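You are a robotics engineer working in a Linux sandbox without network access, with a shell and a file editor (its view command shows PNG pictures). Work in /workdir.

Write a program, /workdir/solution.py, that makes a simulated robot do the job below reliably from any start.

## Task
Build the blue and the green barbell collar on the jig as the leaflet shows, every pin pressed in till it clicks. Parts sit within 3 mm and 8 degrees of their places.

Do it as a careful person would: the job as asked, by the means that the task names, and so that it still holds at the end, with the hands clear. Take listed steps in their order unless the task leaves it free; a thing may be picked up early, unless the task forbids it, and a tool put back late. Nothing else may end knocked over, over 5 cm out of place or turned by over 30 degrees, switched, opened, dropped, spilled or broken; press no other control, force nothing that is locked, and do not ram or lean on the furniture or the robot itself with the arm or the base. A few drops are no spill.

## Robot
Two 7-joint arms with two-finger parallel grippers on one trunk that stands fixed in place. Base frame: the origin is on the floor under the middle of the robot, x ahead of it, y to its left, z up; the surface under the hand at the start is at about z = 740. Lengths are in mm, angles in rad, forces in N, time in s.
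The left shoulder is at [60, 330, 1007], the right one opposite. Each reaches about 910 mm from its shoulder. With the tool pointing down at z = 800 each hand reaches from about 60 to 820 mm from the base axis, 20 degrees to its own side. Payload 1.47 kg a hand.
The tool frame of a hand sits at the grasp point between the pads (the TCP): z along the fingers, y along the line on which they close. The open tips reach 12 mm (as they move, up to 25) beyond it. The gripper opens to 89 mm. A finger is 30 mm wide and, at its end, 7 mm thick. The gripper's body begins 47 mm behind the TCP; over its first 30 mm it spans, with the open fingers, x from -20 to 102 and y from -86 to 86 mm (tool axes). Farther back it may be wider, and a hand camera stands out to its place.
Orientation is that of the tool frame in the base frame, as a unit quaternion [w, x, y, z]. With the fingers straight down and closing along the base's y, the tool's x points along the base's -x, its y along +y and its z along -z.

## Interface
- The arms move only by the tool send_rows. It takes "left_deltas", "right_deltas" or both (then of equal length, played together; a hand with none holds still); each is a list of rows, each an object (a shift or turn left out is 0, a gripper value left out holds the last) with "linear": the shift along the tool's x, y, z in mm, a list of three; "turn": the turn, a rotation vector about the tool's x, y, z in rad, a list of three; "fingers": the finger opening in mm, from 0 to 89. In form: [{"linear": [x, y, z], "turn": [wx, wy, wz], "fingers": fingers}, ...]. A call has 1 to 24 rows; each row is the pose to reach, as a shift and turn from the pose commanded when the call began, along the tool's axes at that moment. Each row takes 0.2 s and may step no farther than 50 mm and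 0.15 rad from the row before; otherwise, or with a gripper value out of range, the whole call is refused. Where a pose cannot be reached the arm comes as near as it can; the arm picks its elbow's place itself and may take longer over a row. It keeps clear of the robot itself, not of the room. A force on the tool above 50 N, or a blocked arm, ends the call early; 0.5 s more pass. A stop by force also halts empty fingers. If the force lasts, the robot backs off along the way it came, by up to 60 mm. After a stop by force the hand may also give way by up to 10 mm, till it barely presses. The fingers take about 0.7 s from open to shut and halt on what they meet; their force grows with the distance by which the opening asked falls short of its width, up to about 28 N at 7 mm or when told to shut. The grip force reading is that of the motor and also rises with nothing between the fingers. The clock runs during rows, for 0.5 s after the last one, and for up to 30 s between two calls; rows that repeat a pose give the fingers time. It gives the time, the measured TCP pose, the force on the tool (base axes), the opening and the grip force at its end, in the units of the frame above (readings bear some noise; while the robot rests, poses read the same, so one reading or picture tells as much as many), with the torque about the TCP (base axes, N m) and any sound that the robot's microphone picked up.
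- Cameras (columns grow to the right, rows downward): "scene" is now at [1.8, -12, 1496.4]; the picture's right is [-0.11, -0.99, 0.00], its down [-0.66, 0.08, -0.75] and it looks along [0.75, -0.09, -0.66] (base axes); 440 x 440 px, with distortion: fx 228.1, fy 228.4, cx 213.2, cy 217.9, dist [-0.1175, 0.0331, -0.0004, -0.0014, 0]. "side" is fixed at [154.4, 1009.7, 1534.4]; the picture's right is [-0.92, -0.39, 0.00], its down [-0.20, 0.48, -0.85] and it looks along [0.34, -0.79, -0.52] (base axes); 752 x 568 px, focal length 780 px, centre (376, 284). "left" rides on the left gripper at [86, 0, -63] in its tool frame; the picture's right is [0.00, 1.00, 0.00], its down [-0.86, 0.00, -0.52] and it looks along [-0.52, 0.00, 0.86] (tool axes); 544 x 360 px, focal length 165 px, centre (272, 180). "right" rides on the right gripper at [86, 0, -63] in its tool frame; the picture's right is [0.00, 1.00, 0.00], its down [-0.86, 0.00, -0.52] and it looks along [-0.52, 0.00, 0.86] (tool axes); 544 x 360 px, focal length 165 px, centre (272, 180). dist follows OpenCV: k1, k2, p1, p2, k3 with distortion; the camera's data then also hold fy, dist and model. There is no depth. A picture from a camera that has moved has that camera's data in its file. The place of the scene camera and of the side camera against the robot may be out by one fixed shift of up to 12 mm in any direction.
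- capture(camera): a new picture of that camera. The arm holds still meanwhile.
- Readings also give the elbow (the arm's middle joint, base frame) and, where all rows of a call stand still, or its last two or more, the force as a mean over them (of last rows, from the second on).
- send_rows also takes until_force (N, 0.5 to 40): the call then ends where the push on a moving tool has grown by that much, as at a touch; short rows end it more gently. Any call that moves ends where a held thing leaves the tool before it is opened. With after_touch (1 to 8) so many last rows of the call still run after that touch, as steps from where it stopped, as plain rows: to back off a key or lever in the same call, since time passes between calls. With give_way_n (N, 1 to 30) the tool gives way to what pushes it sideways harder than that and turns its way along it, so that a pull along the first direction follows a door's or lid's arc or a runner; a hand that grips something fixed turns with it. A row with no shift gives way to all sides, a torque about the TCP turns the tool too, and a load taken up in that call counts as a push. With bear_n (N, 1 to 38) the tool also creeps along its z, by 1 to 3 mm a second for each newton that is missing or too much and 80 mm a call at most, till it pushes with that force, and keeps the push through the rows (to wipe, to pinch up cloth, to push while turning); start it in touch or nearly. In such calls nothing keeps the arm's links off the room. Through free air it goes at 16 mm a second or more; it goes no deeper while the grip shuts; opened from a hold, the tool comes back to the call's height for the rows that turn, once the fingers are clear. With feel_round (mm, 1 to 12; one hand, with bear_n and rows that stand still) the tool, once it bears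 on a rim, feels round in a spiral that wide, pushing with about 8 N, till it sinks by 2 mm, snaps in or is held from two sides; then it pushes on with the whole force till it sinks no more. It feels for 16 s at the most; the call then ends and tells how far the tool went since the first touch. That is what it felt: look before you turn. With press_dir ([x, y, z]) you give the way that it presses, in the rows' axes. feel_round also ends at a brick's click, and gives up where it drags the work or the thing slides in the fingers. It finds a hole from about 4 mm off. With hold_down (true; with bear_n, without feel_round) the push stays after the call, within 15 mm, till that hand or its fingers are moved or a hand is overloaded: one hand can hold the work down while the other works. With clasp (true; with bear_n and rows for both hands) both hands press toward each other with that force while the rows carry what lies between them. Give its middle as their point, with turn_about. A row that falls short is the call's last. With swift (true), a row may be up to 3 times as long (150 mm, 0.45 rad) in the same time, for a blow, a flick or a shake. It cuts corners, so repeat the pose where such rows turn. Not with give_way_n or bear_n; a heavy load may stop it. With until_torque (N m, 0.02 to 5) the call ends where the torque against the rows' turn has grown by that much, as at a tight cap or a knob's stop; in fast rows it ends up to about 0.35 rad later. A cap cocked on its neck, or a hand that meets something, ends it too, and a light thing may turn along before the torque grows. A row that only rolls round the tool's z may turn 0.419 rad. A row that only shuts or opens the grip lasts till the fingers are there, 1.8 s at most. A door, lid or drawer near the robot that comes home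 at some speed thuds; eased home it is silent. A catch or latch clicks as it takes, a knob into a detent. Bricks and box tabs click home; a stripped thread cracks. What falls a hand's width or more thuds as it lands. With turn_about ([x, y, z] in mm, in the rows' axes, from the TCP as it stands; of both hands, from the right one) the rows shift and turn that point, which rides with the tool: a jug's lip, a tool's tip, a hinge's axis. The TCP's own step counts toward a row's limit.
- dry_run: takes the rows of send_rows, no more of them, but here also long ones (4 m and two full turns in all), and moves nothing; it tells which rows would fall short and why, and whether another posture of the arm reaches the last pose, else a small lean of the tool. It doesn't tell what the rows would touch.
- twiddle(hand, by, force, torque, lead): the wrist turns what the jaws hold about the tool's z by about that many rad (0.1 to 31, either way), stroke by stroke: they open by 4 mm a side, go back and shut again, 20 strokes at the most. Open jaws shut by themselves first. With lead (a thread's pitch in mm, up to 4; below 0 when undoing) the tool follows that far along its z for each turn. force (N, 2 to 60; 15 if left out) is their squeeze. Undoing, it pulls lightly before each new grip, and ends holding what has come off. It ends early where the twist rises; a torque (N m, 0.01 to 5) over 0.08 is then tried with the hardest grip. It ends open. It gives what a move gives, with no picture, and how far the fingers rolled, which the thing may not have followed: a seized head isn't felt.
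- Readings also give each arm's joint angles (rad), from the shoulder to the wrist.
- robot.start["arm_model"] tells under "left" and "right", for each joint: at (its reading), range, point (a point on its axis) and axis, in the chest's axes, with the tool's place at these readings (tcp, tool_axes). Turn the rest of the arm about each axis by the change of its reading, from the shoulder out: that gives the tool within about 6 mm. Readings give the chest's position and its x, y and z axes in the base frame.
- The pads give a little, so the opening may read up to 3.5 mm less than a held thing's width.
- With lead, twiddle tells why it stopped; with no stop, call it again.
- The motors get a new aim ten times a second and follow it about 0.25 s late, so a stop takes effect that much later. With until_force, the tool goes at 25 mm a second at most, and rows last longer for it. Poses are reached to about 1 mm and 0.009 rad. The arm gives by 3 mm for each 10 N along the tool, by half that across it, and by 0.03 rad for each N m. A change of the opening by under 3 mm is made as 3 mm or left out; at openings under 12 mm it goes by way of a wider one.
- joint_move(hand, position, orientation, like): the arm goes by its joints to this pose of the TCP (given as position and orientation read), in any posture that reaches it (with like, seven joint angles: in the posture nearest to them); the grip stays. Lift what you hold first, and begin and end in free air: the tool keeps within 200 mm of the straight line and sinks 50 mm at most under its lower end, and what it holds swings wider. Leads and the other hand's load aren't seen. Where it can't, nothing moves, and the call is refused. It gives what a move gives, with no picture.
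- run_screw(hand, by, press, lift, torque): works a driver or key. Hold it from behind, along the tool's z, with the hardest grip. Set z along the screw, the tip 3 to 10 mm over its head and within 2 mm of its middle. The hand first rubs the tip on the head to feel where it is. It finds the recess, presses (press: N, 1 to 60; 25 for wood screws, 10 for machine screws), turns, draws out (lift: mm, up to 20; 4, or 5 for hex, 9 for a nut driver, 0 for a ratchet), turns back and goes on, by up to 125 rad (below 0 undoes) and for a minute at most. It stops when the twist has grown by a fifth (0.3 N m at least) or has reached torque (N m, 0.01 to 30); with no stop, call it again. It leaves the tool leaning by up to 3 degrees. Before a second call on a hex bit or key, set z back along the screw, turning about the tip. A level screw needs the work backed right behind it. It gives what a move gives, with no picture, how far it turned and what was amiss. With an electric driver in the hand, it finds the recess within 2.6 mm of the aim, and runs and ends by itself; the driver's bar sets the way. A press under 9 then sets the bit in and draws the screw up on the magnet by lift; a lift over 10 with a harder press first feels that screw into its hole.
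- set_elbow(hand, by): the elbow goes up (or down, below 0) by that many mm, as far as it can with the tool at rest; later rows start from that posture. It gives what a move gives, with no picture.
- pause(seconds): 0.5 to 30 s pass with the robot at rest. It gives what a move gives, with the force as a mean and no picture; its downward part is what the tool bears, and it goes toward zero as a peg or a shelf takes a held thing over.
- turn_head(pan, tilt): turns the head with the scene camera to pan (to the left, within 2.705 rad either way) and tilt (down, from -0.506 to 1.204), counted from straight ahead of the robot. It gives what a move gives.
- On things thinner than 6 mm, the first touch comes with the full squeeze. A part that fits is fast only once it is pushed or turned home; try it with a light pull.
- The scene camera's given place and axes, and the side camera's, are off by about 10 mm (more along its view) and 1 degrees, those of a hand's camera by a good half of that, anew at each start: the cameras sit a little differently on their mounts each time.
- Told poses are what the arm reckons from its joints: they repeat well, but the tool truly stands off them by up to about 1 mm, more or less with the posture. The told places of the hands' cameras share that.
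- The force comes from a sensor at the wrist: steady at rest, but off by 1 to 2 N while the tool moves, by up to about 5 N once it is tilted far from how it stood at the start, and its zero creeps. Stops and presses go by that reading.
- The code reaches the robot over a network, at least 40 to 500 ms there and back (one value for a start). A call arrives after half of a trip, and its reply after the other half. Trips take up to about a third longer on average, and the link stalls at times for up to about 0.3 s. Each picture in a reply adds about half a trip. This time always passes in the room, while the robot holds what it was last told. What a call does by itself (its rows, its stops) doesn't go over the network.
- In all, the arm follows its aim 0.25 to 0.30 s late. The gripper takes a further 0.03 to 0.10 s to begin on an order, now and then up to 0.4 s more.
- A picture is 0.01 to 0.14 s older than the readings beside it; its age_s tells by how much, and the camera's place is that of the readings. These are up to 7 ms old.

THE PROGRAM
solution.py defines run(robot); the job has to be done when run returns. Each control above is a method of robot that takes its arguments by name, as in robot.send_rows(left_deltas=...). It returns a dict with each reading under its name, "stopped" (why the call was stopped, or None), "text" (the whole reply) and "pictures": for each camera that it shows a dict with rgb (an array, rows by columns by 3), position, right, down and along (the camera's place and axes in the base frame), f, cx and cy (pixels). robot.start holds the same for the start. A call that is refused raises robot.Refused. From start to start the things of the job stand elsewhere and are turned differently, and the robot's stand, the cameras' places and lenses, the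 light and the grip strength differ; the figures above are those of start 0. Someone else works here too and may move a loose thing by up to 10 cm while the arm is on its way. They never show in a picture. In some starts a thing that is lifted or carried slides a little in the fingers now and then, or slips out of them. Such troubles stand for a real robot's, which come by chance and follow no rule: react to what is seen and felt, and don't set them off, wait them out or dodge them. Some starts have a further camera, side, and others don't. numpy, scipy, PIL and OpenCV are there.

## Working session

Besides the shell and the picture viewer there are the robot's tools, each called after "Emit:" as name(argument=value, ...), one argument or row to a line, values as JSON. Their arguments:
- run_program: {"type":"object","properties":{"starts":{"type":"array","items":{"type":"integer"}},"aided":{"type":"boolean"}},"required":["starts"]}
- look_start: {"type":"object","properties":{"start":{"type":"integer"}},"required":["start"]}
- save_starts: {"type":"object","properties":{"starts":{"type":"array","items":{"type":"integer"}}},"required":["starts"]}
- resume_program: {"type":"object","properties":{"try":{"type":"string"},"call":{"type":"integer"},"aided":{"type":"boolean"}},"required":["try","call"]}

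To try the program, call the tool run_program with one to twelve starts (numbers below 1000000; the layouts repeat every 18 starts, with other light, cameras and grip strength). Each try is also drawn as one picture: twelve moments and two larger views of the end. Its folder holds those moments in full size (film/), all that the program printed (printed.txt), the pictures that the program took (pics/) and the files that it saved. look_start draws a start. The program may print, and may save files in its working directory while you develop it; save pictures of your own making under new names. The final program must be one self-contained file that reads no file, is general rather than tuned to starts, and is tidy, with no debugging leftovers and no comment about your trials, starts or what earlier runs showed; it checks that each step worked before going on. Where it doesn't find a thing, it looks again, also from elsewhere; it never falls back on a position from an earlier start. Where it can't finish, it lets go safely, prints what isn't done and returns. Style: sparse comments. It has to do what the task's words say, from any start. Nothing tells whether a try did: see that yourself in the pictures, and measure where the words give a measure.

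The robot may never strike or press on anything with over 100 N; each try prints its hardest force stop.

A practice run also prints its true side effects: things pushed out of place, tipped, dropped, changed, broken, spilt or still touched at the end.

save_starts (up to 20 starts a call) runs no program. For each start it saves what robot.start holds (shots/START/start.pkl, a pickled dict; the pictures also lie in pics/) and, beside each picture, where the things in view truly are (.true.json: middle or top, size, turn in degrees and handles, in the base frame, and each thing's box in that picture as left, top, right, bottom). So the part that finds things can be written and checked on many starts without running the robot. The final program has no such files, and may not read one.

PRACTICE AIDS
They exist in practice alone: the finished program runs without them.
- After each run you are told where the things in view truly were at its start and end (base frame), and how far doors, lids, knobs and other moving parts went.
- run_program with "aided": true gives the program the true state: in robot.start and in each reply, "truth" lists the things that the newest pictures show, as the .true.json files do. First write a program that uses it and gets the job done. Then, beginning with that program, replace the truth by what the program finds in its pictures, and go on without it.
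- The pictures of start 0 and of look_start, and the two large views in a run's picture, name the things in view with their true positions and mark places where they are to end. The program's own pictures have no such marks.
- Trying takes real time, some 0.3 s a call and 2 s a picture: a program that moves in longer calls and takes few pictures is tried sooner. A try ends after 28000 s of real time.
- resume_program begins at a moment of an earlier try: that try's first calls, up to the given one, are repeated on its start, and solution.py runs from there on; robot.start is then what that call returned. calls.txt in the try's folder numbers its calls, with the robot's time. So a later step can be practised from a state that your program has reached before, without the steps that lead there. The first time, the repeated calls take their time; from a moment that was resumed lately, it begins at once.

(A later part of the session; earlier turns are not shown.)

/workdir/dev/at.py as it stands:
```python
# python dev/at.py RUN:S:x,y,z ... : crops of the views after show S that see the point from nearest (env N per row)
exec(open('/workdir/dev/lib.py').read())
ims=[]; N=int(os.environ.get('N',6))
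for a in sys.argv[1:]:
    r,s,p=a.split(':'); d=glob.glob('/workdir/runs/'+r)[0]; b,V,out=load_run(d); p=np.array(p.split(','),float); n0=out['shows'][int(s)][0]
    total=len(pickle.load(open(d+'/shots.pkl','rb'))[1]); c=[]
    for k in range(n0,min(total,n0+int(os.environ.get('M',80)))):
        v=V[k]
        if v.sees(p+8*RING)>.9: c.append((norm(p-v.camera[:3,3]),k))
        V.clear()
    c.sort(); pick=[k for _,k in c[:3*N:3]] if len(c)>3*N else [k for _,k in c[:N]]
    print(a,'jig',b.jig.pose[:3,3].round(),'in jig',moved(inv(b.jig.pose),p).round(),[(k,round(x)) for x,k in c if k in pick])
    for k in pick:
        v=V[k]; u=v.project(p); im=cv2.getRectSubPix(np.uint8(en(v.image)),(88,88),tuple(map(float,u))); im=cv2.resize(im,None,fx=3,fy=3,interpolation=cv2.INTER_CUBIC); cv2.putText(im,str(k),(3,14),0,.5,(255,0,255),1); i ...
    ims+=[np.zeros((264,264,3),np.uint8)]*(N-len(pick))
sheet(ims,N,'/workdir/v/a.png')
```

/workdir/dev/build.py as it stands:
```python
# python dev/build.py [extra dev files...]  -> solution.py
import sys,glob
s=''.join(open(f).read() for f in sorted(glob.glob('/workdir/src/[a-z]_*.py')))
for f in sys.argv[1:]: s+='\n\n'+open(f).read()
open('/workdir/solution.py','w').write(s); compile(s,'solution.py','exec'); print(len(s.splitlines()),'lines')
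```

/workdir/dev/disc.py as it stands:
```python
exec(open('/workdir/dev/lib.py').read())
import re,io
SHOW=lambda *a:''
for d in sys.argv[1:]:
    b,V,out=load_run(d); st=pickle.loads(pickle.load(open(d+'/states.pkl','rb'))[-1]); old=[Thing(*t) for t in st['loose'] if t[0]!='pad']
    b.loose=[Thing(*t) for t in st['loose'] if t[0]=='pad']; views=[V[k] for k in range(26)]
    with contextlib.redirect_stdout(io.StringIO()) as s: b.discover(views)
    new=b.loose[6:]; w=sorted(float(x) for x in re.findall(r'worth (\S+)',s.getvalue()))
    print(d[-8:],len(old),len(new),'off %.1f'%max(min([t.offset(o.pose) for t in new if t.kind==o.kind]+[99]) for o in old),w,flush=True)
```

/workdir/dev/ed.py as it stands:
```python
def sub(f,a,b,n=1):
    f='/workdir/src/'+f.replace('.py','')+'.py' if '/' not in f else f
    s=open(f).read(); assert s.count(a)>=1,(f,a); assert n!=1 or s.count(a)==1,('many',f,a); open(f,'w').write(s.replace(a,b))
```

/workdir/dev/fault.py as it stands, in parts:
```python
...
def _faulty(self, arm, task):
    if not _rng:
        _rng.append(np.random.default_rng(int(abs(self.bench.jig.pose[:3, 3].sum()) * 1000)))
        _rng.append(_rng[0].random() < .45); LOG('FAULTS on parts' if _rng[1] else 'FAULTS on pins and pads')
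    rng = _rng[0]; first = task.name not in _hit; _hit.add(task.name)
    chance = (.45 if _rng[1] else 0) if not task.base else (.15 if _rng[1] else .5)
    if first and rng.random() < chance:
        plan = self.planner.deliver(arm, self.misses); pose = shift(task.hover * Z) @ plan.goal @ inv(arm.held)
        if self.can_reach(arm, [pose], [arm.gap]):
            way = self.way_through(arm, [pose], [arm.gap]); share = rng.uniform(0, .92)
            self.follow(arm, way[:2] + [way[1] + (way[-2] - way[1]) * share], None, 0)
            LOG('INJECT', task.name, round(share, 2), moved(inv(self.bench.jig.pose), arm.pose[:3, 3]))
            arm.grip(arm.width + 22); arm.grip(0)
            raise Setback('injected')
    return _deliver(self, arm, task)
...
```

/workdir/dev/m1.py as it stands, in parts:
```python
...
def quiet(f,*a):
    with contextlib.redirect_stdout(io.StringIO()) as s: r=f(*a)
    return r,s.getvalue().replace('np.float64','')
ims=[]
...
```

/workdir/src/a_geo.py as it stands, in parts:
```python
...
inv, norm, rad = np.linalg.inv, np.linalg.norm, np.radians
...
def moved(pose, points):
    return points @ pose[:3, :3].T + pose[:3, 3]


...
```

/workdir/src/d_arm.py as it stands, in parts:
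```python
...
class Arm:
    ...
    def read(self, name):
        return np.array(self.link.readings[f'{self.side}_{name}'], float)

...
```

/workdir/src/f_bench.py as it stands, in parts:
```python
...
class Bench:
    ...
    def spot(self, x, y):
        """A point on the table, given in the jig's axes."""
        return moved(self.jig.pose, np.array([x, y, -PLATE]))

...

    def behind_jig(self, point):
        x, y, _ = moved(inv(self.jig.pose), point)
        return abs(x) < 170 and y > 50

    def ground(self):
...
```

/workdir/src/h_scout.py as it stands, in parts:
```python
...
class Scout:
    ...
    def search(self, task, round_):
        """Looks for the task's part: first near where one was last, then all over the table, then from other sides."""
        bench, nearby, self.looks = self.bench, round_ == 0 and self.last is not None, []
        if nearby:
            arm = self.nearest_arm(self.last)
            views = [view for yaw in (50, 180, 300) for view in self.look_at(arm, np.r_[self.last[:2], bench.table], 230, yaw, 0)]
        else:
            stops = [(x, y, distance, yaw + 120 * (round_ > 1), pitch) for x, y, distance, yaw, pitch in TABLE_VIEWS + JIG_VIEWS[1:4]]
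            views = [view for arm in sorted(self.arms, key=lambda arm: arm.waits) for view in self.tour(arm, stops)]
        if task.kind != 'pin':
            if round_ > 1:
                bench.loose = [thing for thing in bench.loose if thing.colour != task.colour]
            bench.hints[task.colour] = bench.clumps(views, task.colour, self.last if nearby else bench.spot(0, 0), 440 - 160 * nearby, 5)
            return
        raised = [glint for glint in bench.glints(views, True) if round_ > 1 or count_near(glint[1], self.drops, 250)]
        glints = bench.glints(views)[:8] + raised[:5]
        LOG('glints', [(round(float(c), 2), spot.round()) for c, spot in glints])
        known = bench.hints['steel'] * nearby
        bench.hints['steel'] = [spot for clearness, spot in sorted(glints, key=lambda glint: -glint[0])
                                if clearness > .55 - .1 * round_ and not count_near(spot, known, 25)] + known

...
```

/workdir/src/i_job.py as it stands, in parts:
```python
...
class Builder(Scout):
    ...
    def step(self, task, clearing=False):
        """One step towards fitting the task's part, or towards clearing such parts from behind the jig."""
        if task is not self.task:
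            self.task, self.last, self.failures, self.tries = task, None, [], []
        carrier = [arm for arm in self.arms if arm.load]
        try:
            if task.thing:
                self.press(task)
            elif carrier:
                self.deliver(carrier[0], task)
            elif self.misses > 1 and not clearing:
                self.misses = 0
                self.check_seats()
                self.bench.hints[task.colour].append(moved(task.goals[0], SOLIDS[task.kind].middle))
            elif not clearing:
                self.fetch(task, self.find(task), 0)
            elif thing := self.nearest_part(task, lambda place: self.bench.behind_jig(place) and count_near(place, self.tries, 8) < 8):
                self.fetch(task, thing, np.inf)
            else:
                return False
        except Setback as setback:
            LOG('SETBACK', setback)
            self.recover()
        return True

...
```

View /workdir/v/a.png

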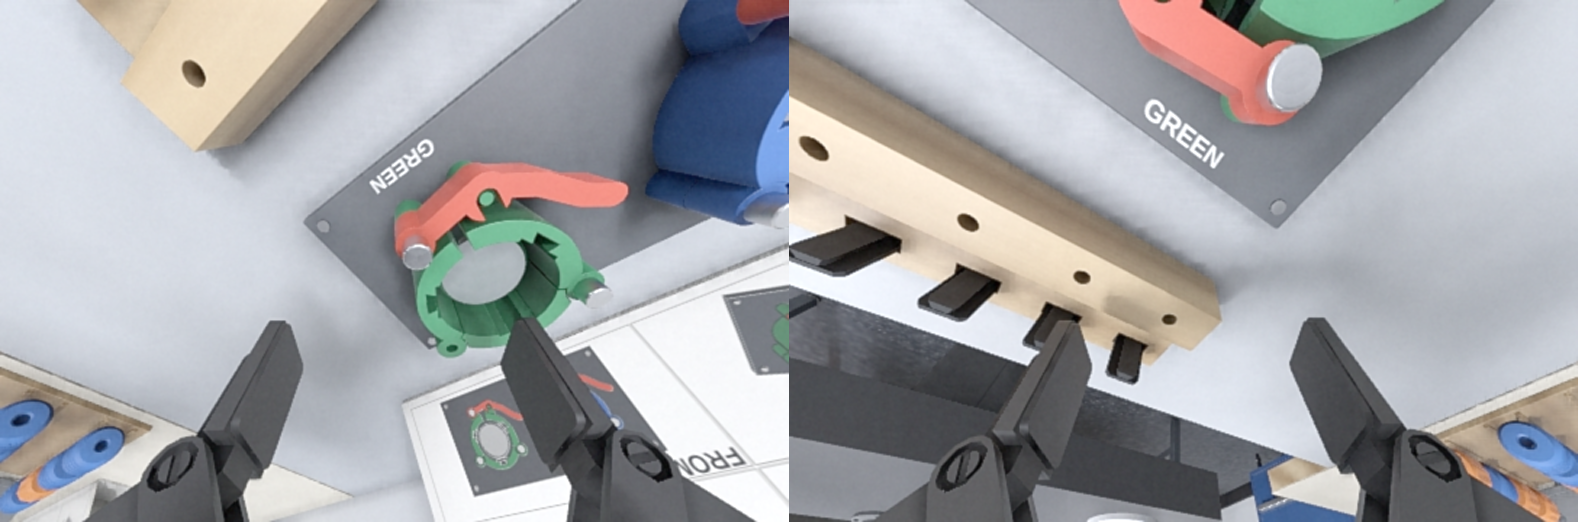

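```bash
cd /workdir && ls runs/022_start25/film | tail -4; grep -n "glints" runs/022_start25/log.txt | sed 's/np.float64//g; s/array//g; s/[(), ]\+/ /g; s/\. / /g; s/ 744\.\]/]/g' | cut -c1-330 | tail -7; grep " pin \[" runs/022_start25/log.txt | sed 's/np.float64//g; s/[(),]//g' | awk '$1>1900 && $1<2810' | awk -F'[][]' '{split($4,a," "); m=a[1]; for(i in a) if (a[i]+0>m+0) m=a[i]; if (m>0.7) print $0}' | cut -c1-110
```

```text
08_2757s.png
09_3222s.png
10_3975s.png
11_4422s.png
129: 808 #583 glints [ 0.78 [433 41] 0.76 [ 435 -235] 0.73 [471 187] 0.68 [835 237] 0.51 [ 429 -207] 0.48 [ 547 -151] 0.47 [ 821 -221] 0.47 [791 131] 0.8 [661 125 752.] 0.72 [605 -77 752.] 0.71 [605 61 752.] 0.67 [653 -29 752.] 0.54 [641 105 752.] ]
174:1019 #733 glints [ 0.75 [ 653 -263] 0.75 [ 703 -157] 0.68 [ 547 -151] 0.43 [ 787 -177] 0.4 [759 71] 0.38 [ 915 -257] 0.37 [ 819 -225] 0.36 [ 519 -149] 0.7 [607 -77 752.] 0.62 [605 59 752.] 0.56 [ 637 -107 752.] 0.52 [ 695 -133 752.] 0.48 [709 13 752.] ]
252:1340 #959 glints [ 0.43 [417 249] 0.39 [ 559 -125] 0.39 [ 787 -191] 0.38 [ 547 -151] 0.36 [793 7] 0.32 [793 35] 0.32 [815 243] 0.31 [579 -95] 0.84 [609 -75 752.] 0.78 [633 -21 752.] 0.69 [607 63 752.] 0.55 [703 15 752.] 0.48 [635 33 752.] ]
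329:1815 #1269 glints [ 0.75 [ 555 -231] 0.64 [ 545 -153] 0.42 [ 789 -183] 0.39 [ 577 -213] 0.39 [ 789 -155] 0.39 [ 819 -225] 0.36 [ 965 -275] 0.35 [ 499 -147] 0.67 [605 -81 752.] 0.62 [605 59 752.] 0.57 [ 701 -127 752.] 0.53 [ 639 -107 752.] 0.52 [707 13 752.] ]
371:2047 #1435 glints [ 0.5 [ 547 -151] 0.47 [ 819 -221] 0.47 [ 963 -213] 0.47 [791 -19] 0.47 [791 129] 0.45 [791 79] 0.45 [ 791 -193] 0.45 [ 853 -215] 0.81 [661 125 752.] 0.73 [605 -75 752.] 0.71 [605 63 752.] 0.61 [653 -27 752.] 0.57 [ 639 -109 752.] ]
380:2241 #1559 glints [ 0.48 [791 129] 0.47 [ 961 -213] 0.47 [ 545 -153] 0.47 [ 819 -221] 0.46 [791 -17] 0.46 [791 77] 0.45 [ 791 -193] 0.45 [ 857 -215] 0.81 [661 125 752.] 0.73 [605 -77 752.] 0.71 [605 63 752.] 0.62 [651 -29 752.] 0.56 [ 703 -135 752.] ]
402:2546 #1738 glints [ 0.6 [ 547 -153] 0.54 [ 845 -213] 0.46 [847 207] 0.43 [791 187] 0.42 [791 157] 0.41 [793 9] 0.41 [557 47] 0.4 [793 -19] 0.75 [607 -77 752.] 0.73 [607 63 752.] 0.68 [663 125 752.] 0.59 [ 707 -133 752.] 0.49 [637 -37 752.] ]
2090 #1457 pin [604.8 -75.1 752.4] [0.03 0.42 0.72] [604.9 -74.6 767.2] S112 32
2637 #1784 pin [ 546.8 -153.1  744.1] [0.03 0.72 0.59] [ 534.1 -154.3  761. ] S146 24
2691 #1813 pin [636.8 -37.1 752.4] [0.87 0.63 -0.38] [605.9 -70.9 753.9] S152 2
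2691 #1813 pin [636.8 -37.1 752.4] [0.71 0.48 -0.42] [604.7 -72.  767.9] S153 24
2727 #1831 pin [790.8 186.9 744.1] [0.71 0.63 0.42] [791.  160.7 762.1] S157 20
2804 #1872 pin [605.9 -70.9 753.9] [0.84 0.89 0.41] [606.6 -81.2 770.9] S166 32
```

View /workdir/runs/022_start25/film.png

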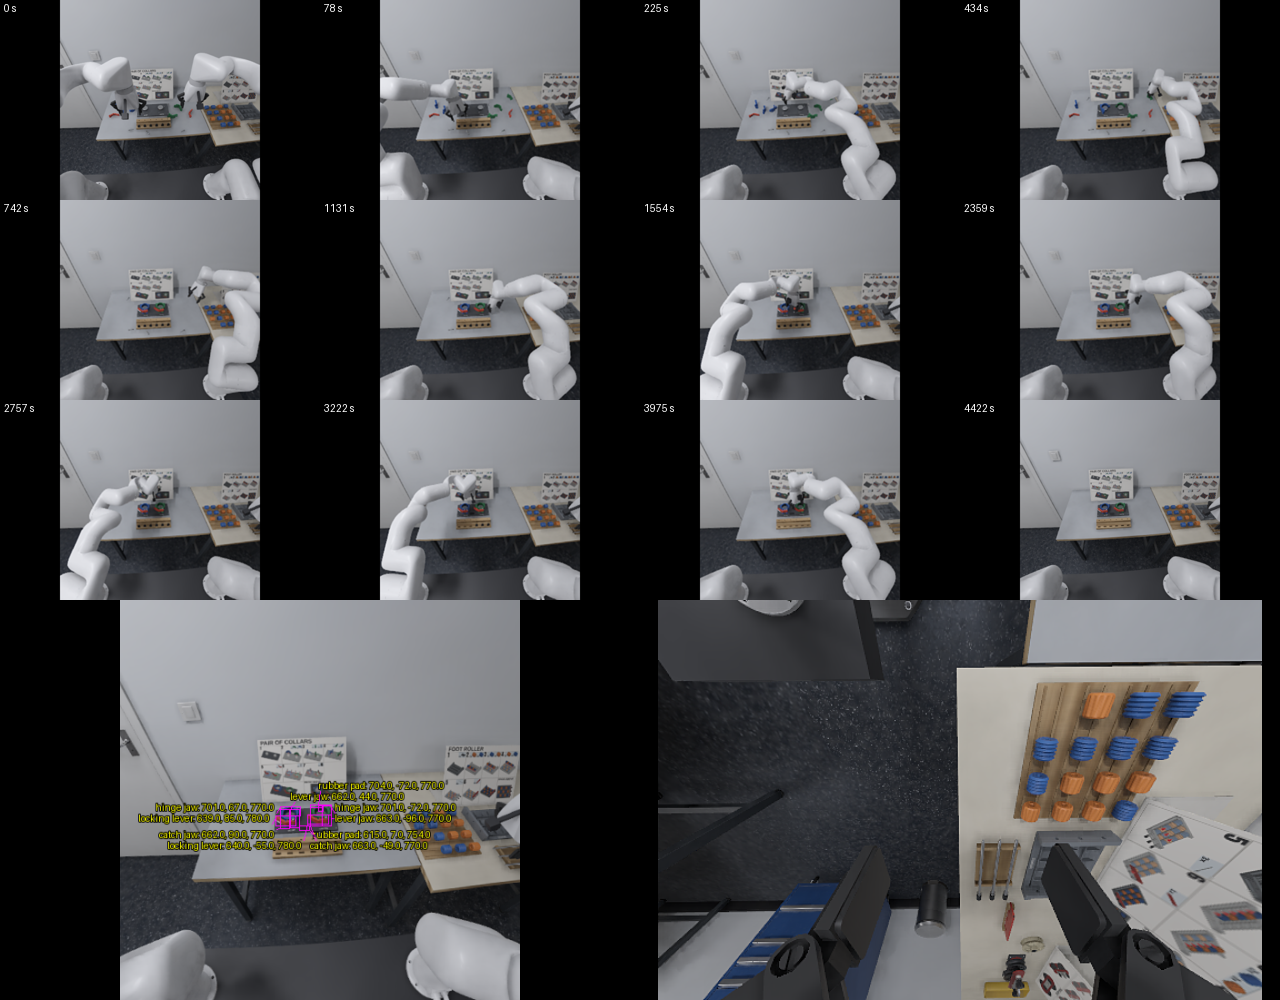

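```bash
cd /workdir && grep " pin \[6[56][0-9]\.[0-9] *12" runs/022_start25/log.txt | sed 's/np.float64//g; s/[(),]//g' | cut -c1-110 | head; N=6 python dev/at.py 022_start25:97:661,125,752 022_start26:68:556,-30,752
```

```text
 871 #625 pin [660.8 124.9 752.4] [0.51 0.63 -0.09] [665.7 113.  768.5] S35 32
2064 #1445 pin [660.8 124.9 752.4] [0.21 0.58 0.34] [664.5 112.  768.5] S109 32
2256 #1569 pin [660.8 124.9 752.4] [0.25 0.53 0.32] [665.9 112.3 768. ] S117 32
2611 #1771 pin [662.8 124.9 752.4] [0.49 0.63 -0.12] [671.2 122.2 768.4] S143 32
022_start25:97:661,125,752 jig [675.  -3. 750.] in jig [-128.  -14.    2.] [(184, 107), (185, 123), (164, 163), (188, 177), (207, 204), (191, 226)]
022_start26:68:556,-30,752 jig [ 574. -104.  750.] in jig [-74. -19.   2.] [(127, 118), (139, 139), (126, 153), (129, 154), (143, 167), (154, 179)]
```

View /workdir/v/a.png

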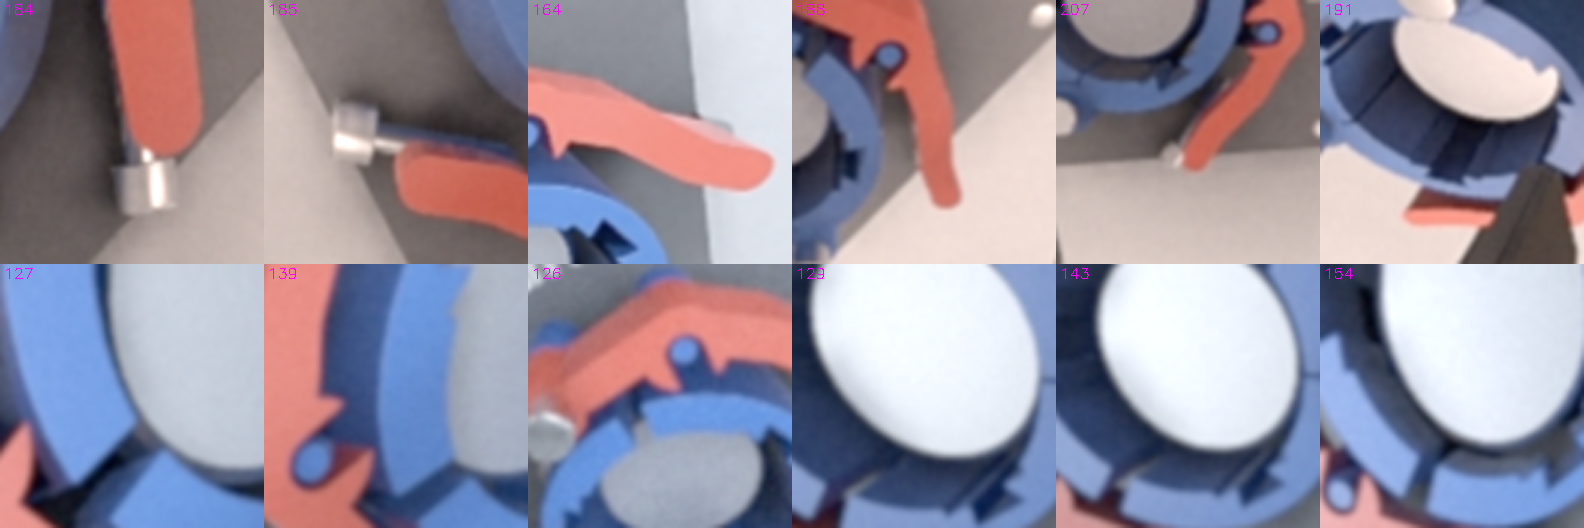

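```bash
cd /workdir && cat > /tmp/e1.py <<'E'
exec(open('/workdir/dev/ed.py').read())
sub('f_bench','''    def behind_jig(self, point):
        x, y, _ = moved(inv(self.jig.pose), point)
        return abs(x) < 170 and y > 50
''','''    def gets_built_in(self, point):
        """Whether the point lies on the jig or behind it."""
        x, y, z = moved(inv(self.jig.pose), point)
        return abs(x) < 170 and (y > 50 or y > -85 and z > -2)
''')
sub('i_job',"self.bench.behind_jig(place)","self.bench.gets_built_in(place)")
sub('i_job','or towards clearing such parts from behind the jig."""','or towards clearing such parts from on and behind the jig."""')
sub('h_scout',"bench.spot(0, 0), 440 - 160 * nearby, 5)","bench.spot(0, 0), 440 - 200 * nearby, 4 if task.kind == 'pad' else 5)")
E
python /tmp/e1.py; grep -n "behind_jig" src/* dev/*.py; sed -i 's/_rng.append(_rng\[0\].random() < .45)/_rng.append(_rng[0].random() < .3)/' dev/fault.py; python dev/build.py dev/log.py dev/fault.py && python dev/lint.py | tail -5; export OMP_NUM_THREADS=1; python dev/disc.py runs/025_start18 runs/025_start24 runs/025_start28 runs/021_start16
```

```text
dev/hug.py:16:        if early and not b.behind_jig(pin.middle): early=False; b,arms,task=built(n,seed%6); b.R=b.relief()
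2436 lines
unused globals []
unknown attrs ['RUSAGE_SELF', 'Refused', '_replace', 'as_matrix', 'as_quat', 'as_rotvec', 'capture', 'default_rng', 'dry_run', 'equations', 'flush', 'format_exc', 'from_matrix', 'from_quat', 'getrusage', 'print', 'ru_maxrss', 'tell', 'time', 'uniform', 'vertices']
unused members []
unused local close_lever {'pose'}
long lines 33 lines 2436Traceback (most recent call last):
  File "/workdir/dev/disc.py", line 5, in <module>
    b,V,out=load_run(d); st=pickle.loads(pickle.load(open(d+'/states.pkl','rb'))[-1]); old=[Thing(*t) for t in st['loose'] if t[0]!='pad']
                                         ~~~~~~~~~~~~~~~~~~~~~~~~~~~~~~~~~~~~~~~^^^^
KeyError: -1
```

```bash
cd /workdir && export OMP_NUM_THREADS=1; (python dev/disc.py runs/021_start16 runs/021_start15 runs/022_start9 > /tmp/a1.txt 2>&1 & python dev/disc.py runs/022_start25 runs/022_start29 runs/021_start6 > /tmp/a2.txt 2>&1; wait); cat /tmp/a1.txt /tmp/a2.txt | cut -c1-150
```

```text
_start16 8 8 off 0.0 [0.81, 0.85, 0.85, 0.87, 0.88, 0.88, 0.89, 0.92]
_start15 8 8 off 0.0 [0.3, 0.84, 0.85, 0.85, 0.86, 0.89, 0.89, 0.91, 0.91]
2_start9 8 8 off 0.0 [0.71, 0.77, 0.82, 0.85, 0.85, 0.87, 0.89, 0.9]
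_start25 8 8 off 0.0 [0.29, 0.71, 0.85, 0.86, 0.87, 0.88, 0.88, 0.89, 0.9]
_start29 8 8 off 0.0 [0.76, 0.81, 0.83, 0.84, 0.85, 0.87, 0.88, 0.88]
1_start6 8 8 off 0.0 [0.79, 0.83, 0.84, 0.84, 0.85, 0.85, 0.86, 0.89]
```

Emit:
run_program(
  starts=[14,22,29,25,26,24,32,33,35,13],
  aided=true,
)

```text
start 14: the program ran to its end; ended at 3209 s after 2188 calls; force stops 0; side effects: none; picture: runs/026_start14/film.png
truly, at the start (base frame, mm): hinge jaw middle [648.0, 204.0, 760.0], turned 87.0 degrees; catch jaw middle [451.0, 322.0, 760.0], turned -91.0 degrees; lever jaw middle [577.0, 389.0, 760.0], turned -94.0 degrees; locking lever middle [756.0, 341.0, 750.0], turned -44.0 degrees; rubber pad middle [387.0, 162.0, 760.0], turned 0.0 degrees; rubber pad middle [387.0, 116.0, 760.0], turned 0.0 degrees; rubber pad middle [387.0, 70.0, 760.0], turned 0.0 degrees; hinge jaw middle [476.0, -81.0, 760.0], turned -98.0 degrees; catch jaw middle [599.0, -148.0, 760.0], turned 86.0 degrees; lever jaw middle [450.0, -303.0, 760.0], turned -79.0 degrees; locking lever middle [386.0, -188.0, 750.0], turned -161.0 degrees; rubber pad middle [387.0, 24.0, 760.0], turned 0.0 degrees; rubber pad middle [387.0, -22.0, 760.0], turned 0.0 degrees; rubber pad middle [387.0, -68.0, 760.0], turned 0.0 degrees; hinge pin middle [579.0, -100.0, 745.0], turned 6.0 degrees; hinge pin middle [474.0, 62.0, 745.0], turned -164.0 degrees
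truly, at the end (base frame, mm): hinge jaw middle [601.0, 117.0, 770.0], turned -90.0 degrees; catch jaw middle [563.0, 140.0, 770.0], turned -90.0 degrees; lever jaw middle [563.0, 94.0, 770.0], turned -90.0 degrees; locking lever middle [540.0, 135.0, 780.0], turned -91.0 degrees; rubber pad middle [562.0, 144.0, 770.0], turned 117.0 degrees; rubber pad middle [605.0, 117.0, 770.0], turned 0.0 degrees; rubber pad middle [562.0, 91.0, 770.0], turned -118.0 degrees; hinge jaw middle [601.0, -22.0, 770.0], turned -90.0 degrees; catch jaw middle [563.0, 1.0, 770.0], turned -90.0 degrees; lever jaw middle [563.0, -47.0, 770.0], turned -91.0 degrees; locking lever middle [539.0, -5.0, 780.0], turned -89.0 degrees; rubber pad middle [562.0, 4.0, 770.0], turned 117.0 degrees; rubber pad middle [604.0, -22.0, 770.0], turned 1.0 degrees; rubber pad middle [562.0, -49.0, 770.0], turned -117.0 degrees; hinge pin middle [596.0, 153.0, 779.0], turned -123.0 degrees; hinge pin middle [596.0, 14.0, 779.0], turned 165.0 degrees

start 22: the program ran to its end; ended at 4339 s after 2376 calls; force stops 0; side effects: none; picture: runs/026_start22/film.png
truly, at the start (base frame, mm): hinge jaw middle [639.0, 221.0, 760.0], turned 88.0 degrees; catch jaw middle [471.0, 181.0, 760.0], turned -73.0 degrees; lever jaw middle [636.0, 320.0, 760.0], turned 88.0 degrees; locking lever middle [421.0, 305.0, 750.0], turned 35.0 degrees; rubber pad middle [387.0, 62.0, 760.0], turned 0.0 degrees; rubber pad middle [387.0, 16.0, 760.0], turned 0.0 degrees; rubber pad middle [387.0, -30.0, 760.0], turned 0.0 degrees; hinge jaw middle [657.0, -130.0, 760.0], turned 72.0 degrees; catch jaw middle [604.0, -238.0, 760.0], turned -80.0 degrees; lever jaw middle [468.0, -336.0,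 760.0], turned 7.0 degrees; locking lever middle [306.0, -357.0, 750.0], turned 105.0 degrees; rubber pad middle [387.0, -76.0, 760.0], turned 0.0 degrees; rubber pad middle [387.0, -122.0, 760.0], turned 0.0 degrees; rubber pad middle [387.0, -168.0, 760.0], turned 0.0 degrees; hinge pin middle [668.0, -35.0, 745.0], turned -31.0 degrees; hinge pin middle [356.0, 144.0, 745.0], turned -165.0 degrees
truly, at the end (base frame, mm): hinge jaw middle [601.0, 17.0, 770.0], turned -90.0 degrees; catch jaw middle [563.0, 40.0, 770.0], turned -90.0 degrees; lever jaw middle [563.0, -6.0, 770.0], turned -90.0 degrees; locking lever middle [539.0, 35.0, 780.0], turned -90.0 degrees; rubber pad middle [562.0, 43.0, 770.0], turned 117.0 degrees; rubber pad middle [604.0, 17.0, 770.0], turned 0.0 degrees; rubber pad middle [562.0, -9.0, 770.0], turned -116.0 degrees; hinge jaw middle [601.0, -123.0, 770.0], turned -90.0 degrees; catch jaw middle [562.0, -99.0, 770.0], turned -90.0 degrees; lever jaw middle [562.0, -146.0, 770.0], turned -90.0 degrees; locking lever middle [539.0, -104.0, 780.0], turned -89.0 degrees; rubber pad middle [561.0, -148.0, 770.0], turned -118.0 degrees; rubber pad middle [605.0, -123.0, 770.0], turned 0.0 degrees; rubber pad middle [561.0, -97.0, 770.0], turned 117.0 degrees; hinge pin middle [529.0, 0.0, 778.0], turned -96.0 degrees; hinge pin middle [596.0, -86.0, 779.0], turned 121.0 degrees

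start 29: the program ran to its end; ended at 3494 s after 2206 calls; force stops 0; side effects: none; picture: runs/026_start29/film.png
truly, at the start (base frame, mm): hinge jaw middle [517.0, 387.0, 760.0], turned -33.0 degrees; catch jaw middle [731.0, 332.0, 760.0], turned 153.0 degrees; lever jaw middle [595.0, 242.0, 760.0], turned 169.0 degrees; locking lever middle [487.0, 234.0, 750.0], turned 46.0 degrees; rubber pad middle [387.0, 162.0, 760.0], turned 0.0 degrees; rubber pad middle [387.0, 116.0, 760.0], turned 0.0 degrees; rubber pad middle [387.0, 70.0, 760.0], turned 0.0 degrees; hinge jaw middle [670.0, -239.0, 760.0], turned 150.0 degrees; catch jaw middle [543.0, -157.0, 760.0], turned 93.0 degrees; lever jaw middle [506.0, -251.0, 760.0], turned 174.0 degrees; locking lever middle [449.0, -364.0, 750.0], turned -104.0 degrees; rubber pad middle [387.0, 24.0, 760.0], turned 0.0 degrees; rubber pad middle [387.0, -22.0, 760.0], turned 0.0 degrees; rubber pad middle [387.0, -68.0, 760.0], turned 0.0 degrees; hinge pin middle [531.0, 317.0, 745.0], turned 85.0 degrees; hinge pin middle [587.0, 354.0, 745.0], turned -166.0 degrees
truly, at the end (base frame, mm): hinge jaw middle [601.0, 118.0, 770.0], turned -90.0 degrees; catch jaw middle [563.0, 141.0, 770.0], turned -90.0 degrees; lever jaw middle [562.0, 94.0, 770.0], turned -90.0 degrees; locking lever middle [539.0, 135.0, 780.0], turned -90.0 degrees; rubber pad middle [562.0, 143.0, 770.0], turned 116.0 degrees; rubber pad middle [605.0, 117.0, 770.0], turned -1.0 degrees; rubber pad middle [562.0, 91.0, 770.0], turned -116.0 degrees; hinge jaw middle [601.0, -22.0, 770.0], turned -90.0 degrees; catch jaw middle [563.0, 1.0, 770.0], turned -90.0 degrees; lever jaw middle [563.0, -46.0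, 770.0], turned -90.0 degrees; locking lever middle [540.0, -5.0, 780.0], turned -90.0 degrees; rubber pad middle [562.0, 3.0, 770.0], turned 117.0 degrees; rubber pad middle [604.0, -23.0, 770.0], turned 0.0 degrees; rubber pad middle [562.0, -49.0, 770.0], turned -118.0 degrees; hinge pin middle [529.0, 101.0, 778.0], turned -167.0 degrees; hinge pin middle [596.0, 154.0, 778.0], turned 175.0 degrees

start 25: the program ran to its end; ended at 3151 s after 2237 calls; force stops 0; side effects: none; picture: runs/026_start25/film.png
truly, at the start (base frame, mm): hinge jaw middle [682.0, 255.0, 760.0], turned -178.0 degrees; catch jaw middle [678.0, 175.0, 760.0], turned 32.0 degrees; lever jaw middle [746.0, 344.0, 760.0], turned -56.0 degrees; locking lever middle [620.0, 340.0, 750.0], turned 119.0 degrees; rubber pad middle [487.0, 112.0, 760.0], turned 0.0 degrees; rubber pad middle [487.0, 66.0, 760.0], turned 0.0 degrees; rubber pad middle [487.0, 20.0, 760.0], turned 0.0 degrees; hinge jaw middle [673.0, -238.0, 760.0], turned -134.0 degrees; catch jaw middle [798.0, -380.0, 760.0], turned 89.0 degrees; lever jaw middle [575.0, -164.0, 760.0], turned -168.0 degrees; locking lever middle [600.0, -337.0, 750.0], turned 175.0 degrees; rubber pad middle [487.0, -26.0, 760.0], turned 0.0 degrees; rubber pad middle [487.0, -72.0, 760.0], turned 0.0 degrees; rubber pad middle [487.0, -118.0, 760.0], turned 0.0 degrees; hinge pin middle [831.0, 243.0, 745.0], turned 149.0 degrees; hinge pin middle [715.0, -155.0, 745.0], turned -109.0 degrees
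truly, at the end (base frame, mm): hinge jaw middle [701.0, 67.0, 770.0], turned -90.0 degrees; catch jaw middle [662.0, 90.0, 770.0], turned -90.0 degrees; lever jaw middle [662.0, 44.0, 770.0], turned -90.0 degrees; locking lever middle [639.0, 85.0, 780.0], turned -90.0 degrees; rubber pad middle [661.0, 93.0, 770.0], turned 117.0 degrees; rubber pad middle [705.0, 67.0, 770.0], turned 0.0 degrees; rubber pad middle [662.0, 41.0, 770.0], turned -117.0 degrees; hinge jaw middle [701.0, -73.0, 770.0], turned -90.0 degrees; catch jaw middle [663.0, -50.0, 770.0], turned -90.0 degrees; lever jaw middle [663.0, -96.0, 770.0], turned -90.0 degrees; locking lever middle [620.0, -142.0, 757.0], turned -40.0 degrees; rubber pad middle [662.0, -47.0, 770.0], turned 117.0 degrees; rubber pad middle [704.0, -72.0, 770.0], turned -2.0 degrees; rubber pad middle [662.0, -99.0, 770.0], turned -117.0 degrees; hinge pin middle [696.0, -36.0, 778.0], turned 104.0 degrees; hinge pin middle [629.0, -89.0, 777.0], turned -128.0 degrees
Stopped: not every part is seen in its place. Not done: lever of the green collar.

start 26: the program ran to its end; ended at 6037 s after 3252 calls; force stops 0; side effects: none; picture: runs/026_start26/film.png
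truly, at the start (base frame, mm): hinge jaw middle [673.0, 180.0, 760.0], turned -46.0 degrees; catch jaw middle [580.0, 103.0, 760.0], turned 27.0 degrees; lever jaw middle [554.0, 219.0, 760.0], turned -69.0 degrees; locking lever middle [448.0, 133.0, 750.0], turned 132.0 degrees; rubber pad middle [387.0, 12.0, 760.0], turned 0.0 degrees; rubber pad middle [387.0, -34.0, 760.0], turned 0.0 degrees; rubber pad middle [387.0, -80.0, 760.0], turned 0.0 degrees; hinge jaw middle [505.0, -299.0, 760.0], turned 52.0 degrees; catch jaw middle [355.0, -435.0, 760.0], turned -7.0 degrees; lever jaw middle [433.0, -421.0, 760.0], turned 164.0 degrees; locking lever middle [370.0, -299.0, 750.0], turned -33.0 degrees; rubber pad middle [387.0, -126.0, 760.0], turned 0.0 degrees; rubber pad middle [387.0, -172.0, 760.0], turned 0.0 degrees; rubber pad middle [387.0, -218.0, 760.0], turned 0.0 degrees; hinge pin middle [493.0, 38.0, 745.0], turned -101.0 degrees; hinge pin middle [665.0, -172.0, 745.0], turned 57.0 degrees
truly, at the end (base frame, mm): hinge jaw middle [601.0, -33.0, 770.0], turned -90.0 degrees; catch jaw middle [563.0, -10.0, 770.0], turned -90.0 degrees; lever jaw middle [563.0, -56.0, 770.0], turned -90.0 degrees; locking lever middle [533.0, -14.0, 780.0], turned -79.0 degrees; rubber pad middle [562.0, -7.0, 770.0], turned 117.0 degrees; rubber pad middle [605.0, -33.0, 770.0], turned 0.0 degrees; rubber pad middle [562.0, -59.0, 770.0], turned -117.0 degrees; hinge jaw middle [601.0, -173.0, 770.0], turned -89.0 degrees; catch jaw middle [563.0, -149.0, 770.0], turned -90.0 degrees; lever jaw middle [563.0, -196.0, 770.0], turned -90.0 degrees; locking lever middle [539.0, -155.0, 780.0], turned -89.0 degrees; rubber pad middle [562.0, -146.0, 770.0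], turned 117.0 degrees; rubber pad middle [605.0, -172.0, 770.0], turned 1.0 degrees; rubber pad middle [571.0, -180.0, 774.0], turned -178.0 degrees; hinge pin middle [530.0, -190.0, 779.0], turned 25.0 degrees; hinge pin middle [611.0, -318.0, 761.0], turned -69.0 degrees
FAILED

start 24: the program ran to its end; ended at 2408 s after 1871 calls; force stops 0; side effects: none; picture: runs/026_start24/film.png
truly, at the start (base frame, mm): hinge jaw middle [622.0, 275.0, 760.0], turned 44.0 degrees; catch jaw middle [422.0, 205.0, 760.0], turned 83.0 degrees; lever jaw middle [554.0, 175.0, 760.0], turned 67.0 degrees; locking lever middle [332.0, -63.0, 750.0], turned -72.0 degrees; rubber pad middle [387.0, 12.0, 760.0], turned 0.0 degrees; rubber pad middle [387.0, -34.0, 760.0], turned 0.0 degrees; rubber pad middle [387.0, -80.0, 760.0], turned 0.0 degrees; hinge jaw middle [685.0, -412.0, 760.0], turned -114.0 degrees; catch jaw middle [613.0, -303.0, 760.0], turned 103.0 degrees; lever jaw middle [591.0, -454.0, 760.0], turned -48.0 degrees; locking lever middle [473.0, -344.0, 750.0], turned 79.0 degrees; rubber pad middle [387.0, -126.0, 760.0], turned 0.0 degrees; rubber pad middle [387.0, -172.0, 760.0], turned 0.0 degrees; rubber pad middle [387.0, -218.0, 760.0], turned 0.0 degrees; hinge pin middle [525.0, 248.0, 745.0], turned -8.0 degrees; hinge pin middle [591.0, 106.0, 745.0], turned 68.0 degrees
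truly, at the end (base frame, mm): hinge jaw middle [601.0, -33.0, 770.0], turned -90.0 degrees; catch jaw middle [563.0, -10.0, 770.0], turned -90.0 degrees; lever jaw middle [562.0, -56.0, 770.0], turned -90.0 degrees; locking lever middle [540.0, -15.0, 780.0], turned -91.0 degrees; rubber pad middle [562.0, -6.0, 770.0], turned 117.0 degrees; rubber pad middle [604.0, -33.0, 770.0], turned 0.0 degrees; rubber pad middle [562.0, -59.0, 770.0], turned -117.0 degrees; hinge jaw middle [601.0, -173.0, 770.0], turned -90.0 degrees; catch jaw middle [563.0, -149.0, 770.0], turned -90.0 degrees; lever jaw middle [563.0, -196.0, 770.0], turned -90.0 degrees; locking lever middle [539.0, -155.0, 780.0], turned -90.0 degrees; rubber pad middle [562.0, -199.0, 770.0], turned -117.0 degrees; rubber pad middle [605.0, -173.0, 770.0], turned 0.0 degrees; rubber pad middle [562.0, -146.0, 770.0], turned 117.0 degrees; hinge pin middle [596.0, -69.0, 779.0], turned 105.0 degrees; hinge pin middle [596.0, 4.0, 778.0], turned 94.0 degrees

start 32: the program ran to its end; ended at 3155 s after 2186 calls; force stops 0; side effects: none; picture: runs/026_start32/film.png
truly, at the start (base frame, mm): hinge jaw middle [648.0, 204.0, 760.0], turned 87.0 degrees; catch jaw middle [451.0, 322.0, 760.0], turned -91.0 degrees; lever jaw middle [577.0, 389.0, 760.0], turned -94.0 degrees; locking lever middle [756.0, 341.0, 750.0], turned -44.0 degrees; rubber pad middle [387.0, 162.0, 760.0], turned 0.0 degrees; rubber pad middle [387.0, 116.0, 760.0], turned 0.0 degrees; rubber pad middle [387.0, 70.0, 760.0], turned 0.0 degrees; hinge jaw middle [476.0, -81.0, 760.0], turned -98.0 degrees; catch jaw middle [599.0, -148.0, 760.0], turned 86.0 degrees; lever jaw middle [450.0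, -303.0, 760.0], turned -79.0 degrees; locking lever middle [386.0, -188.0, 750.0], turned -161.0 degrees; rubber pad middle [387.0, 24.0, 760.0], turned 0.0 degrees; rubber pad middle [387.0, -22.0, 760.0], turned 0.0 degrees; rubber pad middle [387.0, -68.0, 760.0], turned 0.0 degrees; hinge pin middle [579.0, -100.0, 745.0], turned 6.0 degrees; hinge pin middle [474.0, 62.0, 745.0], turned -164.0 degrees
truly, at the end (base frame, mm): hinge jaw middle [600.0, 117.0, 770.0], turned -90.0 degrees; catch jaw middle [563.0, 140.0, 770.0], turned -90.0 degrees; lever jaw middle [562.0, 94.0, 770.0], turned -90.0 degrees; locking lever middle [539.0, 135.0, 780.0], turned -90.0 degrees; rubber pad middle [562.0, 143.0, 770.0], turned 117.0 degrees; rubber pad middle [604.0, 117.0, 770.0], turned 0.0 degrees; rubber pad middle [561.0, 91.0, 770.0], turned -117.0 degrees; hinge jaw middle [601.0, -22.0, 770.0], turned -90.0 degrees; catch jaw middle [562.0, 1.0, 770.0], turned -90.0 degrees; lever jaw middle [562.0, -46.0, 770.0], turned -90.0 degrees; locking lever middle [539.0, -5.0, 780.0], turned -89.0 degrees; rubber pad middle [562.0, 3.0, 770.0], turned 117.0 degrees; rubber pad middle [604.0, -23.0, 770.0], turned 0.0 degrees; rubber pad middle [562.0, -48.0, 770.0], turned -116.0 degrees; hinge pin middle [596.0, 153.0, 778.0], turned 86.0 degrees; hinge pin middle [596.0, 14.0, 779.0], turned -95.0 degrees

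start 33: the program ran to its end; ended at 6316 s after 3474 calls; force stops 0; side effects: none; picture: runs/026_start33/film.png
truly, at the start (base frame, mm): hinge jaw middle [645.0, 310.0, 760.0], turned -80.0 degrees; catch jaw middle [598.0, 211.0, 760.0], turned 114.0 degrees; lever jaw middle [539.0, 339.0, 760.0], turned -95.0 degrees; locking lever middle [383.0, 360.0, 750.0], turned -42.0 degrees; rubber pad middle [387.0, 112.0, 760.0], turned 0.0 degrees; rubber pad middle [387.0, 66.0, 760.0], turned 0.0 degrees; rubber pad middle [387.0, 20.0, 760.0], turned 0.0 degrees; hinge jaw middle [456.0, -215.0, 760.0], turned -110.0 degrees; catch jaw middle [639.0, -176.0, 760.0], turned 91.0 degrees; lever jaw middle [537.0, -279.0, 760.0], turned -156.0 degrees; locking lever middle [380.0, -345.0, 750.0], turned 144.0 degrees; rubber pad middle [387.0, -26.0, 760.0], turned 0.0 degrees; rubber pad middle [387.0, -72.0, 760.0], turned 0.0 degrees; rubber pad middle [387.0, -118.0, 760.0], turned 0.0 degrees; hinge pin middle [335.0, 26.0, 745.0], turned 24.0 degrees; hinge pin middle [504.0, 198.0, 745.0], turned 57.0 degrees
truly, at the end (base frame, mm): hinge jaw middle [610.0, -184.0, 766.0], turned 83.0 degrees; catch jaw middle [620.0, -256.0, 762.0], turned -5.0 degrees; lever jaw middle [631.0, -115.0, 772.0], turned -179.0 degrees; locking lever middle [638.0, -46.0, 784.0], turned -76.0 degrees; rubber pad middle [658.0, -184.0, 744.0], turned -8.0 degrees; rubber pad middle [620.0, 52.0, 754.0], turned -124.0 degrees; rubber pad middle [608.0, 86.0, 757.0], turned -75.0 degrees; hinge jaw middle [601.0, -73.0, 770.0], turned -90.0 degrees; catch jaw middle [563.0, -49.0, 770.0], turned -90.0 degrees; lever jaw middle [563.0,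 -96.0, 770.0], turned -90.0 degrees; locking lever middle [536.0, -54.0, 780.0], turned -85.0 degrees; rubber pad middle [602.0, 53.0, 770.0], turned -32.0 degrees; rubber pad middle [622.0, 97.0, 757.0], turned -179.0 degrees; rubber pad middle [601.0, 84.0, 771.0], turned 9.0 degrees; hinge pin middle [610.0, -221.0, 771.0], turned 111.0 degrees; hinge pin middle [596.0, -109.0, 778.0], turned 95.0 degrees
FAILED

start 35: the program ran to its end; ended at 4159 s after 2654 calls; force stops 0; side effects: none; picture: runs/026_start35/film.png
truly, at the start (base frame, mm): hinge jaw middle [682.0, 228.0, 760.0], turned -6.0 degrees; catch jaw middle [584.0, 155.0, 760.0], turned -8.0 degrees; lever jaw middle [434.0, 227.0, 760.0], turned -87.0 degrees; locking lever middle [494.0, 128.0, 750.0], turned 146.0 degrees; rubber pad middle [337.0, 62.0, 760.0], turned 0.0 degrees; rubber pad middle [337.0, 16.0, 760.0], turned 0.0 degrees; rubber pad middle [337.0, -30.0, 760.0], turned 0.0 degrees; hinge jaw middle [534.0, -319.0, 760.0], turned 168.0 degrees; catch jaw middle [328.0, -221.0, 760.0], turned -88.0 degrees; lever jaw middle [661.0, -381.0, 760.0], turned 116.0 degrees; locking lever middle [477.0, -235.0, 750.0], turned -4.0 degrees; rubber pad middle [337.0, -76.0, 760.0], turned 0.0 degrees; rubber pad middle [337.0, -122.0, 760.0], turned 0.0 degrees; rubber pad middle [337.0, -168.0, 760.0], turned 0.0 degrees; hinge pin middle [611.0, -69.0, 745.0], turned 68.0 degrees; hinge pin middle [418.0, 124.0, 745.0], turned 62.0 degrees
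truly, at the end (base frame, mm): hinge jaw middle [551.0, 17.0, 770.0], turned -90.0 degrees; catch jaw middle [513.0, 41.0, 770.0], turned -90.0 degrees; lever jaw middle [512.0, -6.0, 770.0], turned -89.0 degrees; locking lever middle [490.0, 35.0, 780.0], turned -90.0 degrees; rubber pad middle [512.0, 44.0, 770.0], turned 117.0 degrees; rubber pad middle [555.0, 17.0, 770.0], turned 0.0 degrees; rubber pad middle [512.0, -9.0, 770.0], turned -117.0 degrees; hinge jaw middle [551.0, -123.0, 770.0], turned -90.0 degrees; catch jaw middle [513.0, -99.0, 770.0], turned -90.0 degrees; lever jaw middle [513.0, -146.0, 770.0], turned -90.0 degrees; locking lever middle [487.0, -104.0, 780.0], turned -85.0 degrees; rubber pad middle [512.0, -96.0, 770.0], turned 117.0 degrees; rubber pad middle [555.0, -123.0, 770.0], turned 0.0 degrees; rubber pad middle [512.0, -149.0, 770.0], turned -117.0 degrees; hinge pin middle [479.0, 0.0, 778.0], turned -154.0 degrees; hinge pin middle [479.0, -140.0, 778.0], turned 104.0 degrees
Stopped: not every part is seen in its place. Not done: lever of the green collar.

start 13: the program ran to its end; ended at 2889 s after 2097 calls; force stops 0; side effects: none; picture: runs/026_start13/film.png
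truly, at the start (base frame, mm): hinge jaw middle [512.0, 63.0, 760.0], turned -122.0 degrees; catch jaw middle [374.0, 185.0, 760.0], turned 110.0 degrees; lever jaw middle [663.0, 210.0, 760.0], turned 56.0 degrees; locking lever middle [382.0, 52.0, 750.0], turned 175.0 degrees; rubber pad middle [337.0, -38.0, 760.0], turned 0.0 degrees; rubber pad middle [337.0, -84.0, 760.0], turned 0.0 degrees; rubber pad middle [337.0, -130.0, 760.0], turned 0.0 degrees; hinge jaw middle [627.0, -502.0, 760.0], turned 5.0 degrees; catch jaw middle [508.0, -366.0, 760.0], turned 118.0 degrees; lever jaw middle [471.0, -481.0, 760.0], turned 21.0 degrees; locking lever middle [375.0, -483.0, 750.0], turned 58.0 degrees; rubber pad middle [337.0, -176.0, 760.0], turned 0.0 degrees; rubber pad middle [337.0, -222.0, 760.0], turned 0.0 degrees; rubber pad middle [337.0, -268.0, 760.0], turned 0.0 degrees; hinge pin middle [588.0, 5.0, 745.0], turned 25.0 degrees; hinge pin middle [319.0, -388.0, 745.0], turned -1.0 degrees
truly, at the end (base frame, mm): hinge jaw middle [551.0, -83.0, 770.0], turned -90.0 degrees; catch jaw middle [513.0, -59.0, 770.0], turned -90.0 degrees; lever jaw middle [513.0, -106.0, 770.0], turned -90.0 degrees; locking lever middle [490.0, -65.0, 780.0], turned -90.0 degrees; rubber pad middle [512.0, -56.0, 770.0], turned 117.0 degrees; rubber pad middle [555.0, -83.0, 770.0], turned 0.0 degrees; rubber pad middle [512.0, -109.0, 770.0], turned -117.0 degrees; hinge jaw middle [551.0, -223.0, 770.0], turned -91.0 degrees; catch jaw middle [513.0, -199.0, 770.0], turned -90.0 degrees; lever jaw middle [512.0, -246.0, 770.0], turned -90.0 degrees; locking lever middle [489.0, -205.0, 780.0], turned -90.0 degrees; rubber pad middle [512.0, -197.0, 770.0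], turned 117.0 degrees; rubber pad middle [554.0, -223.0, 770.0], turned 0.0 degrees; rubber pad middle [512.0, -249.0, 770.0], turned -117.0 degrees; hinge pin middle [479.0, -100.0, 779.0], turned -126.0 degrees; hinge pin middle [479.0, -240.0, 778.0], turned -135.0 degrees
```

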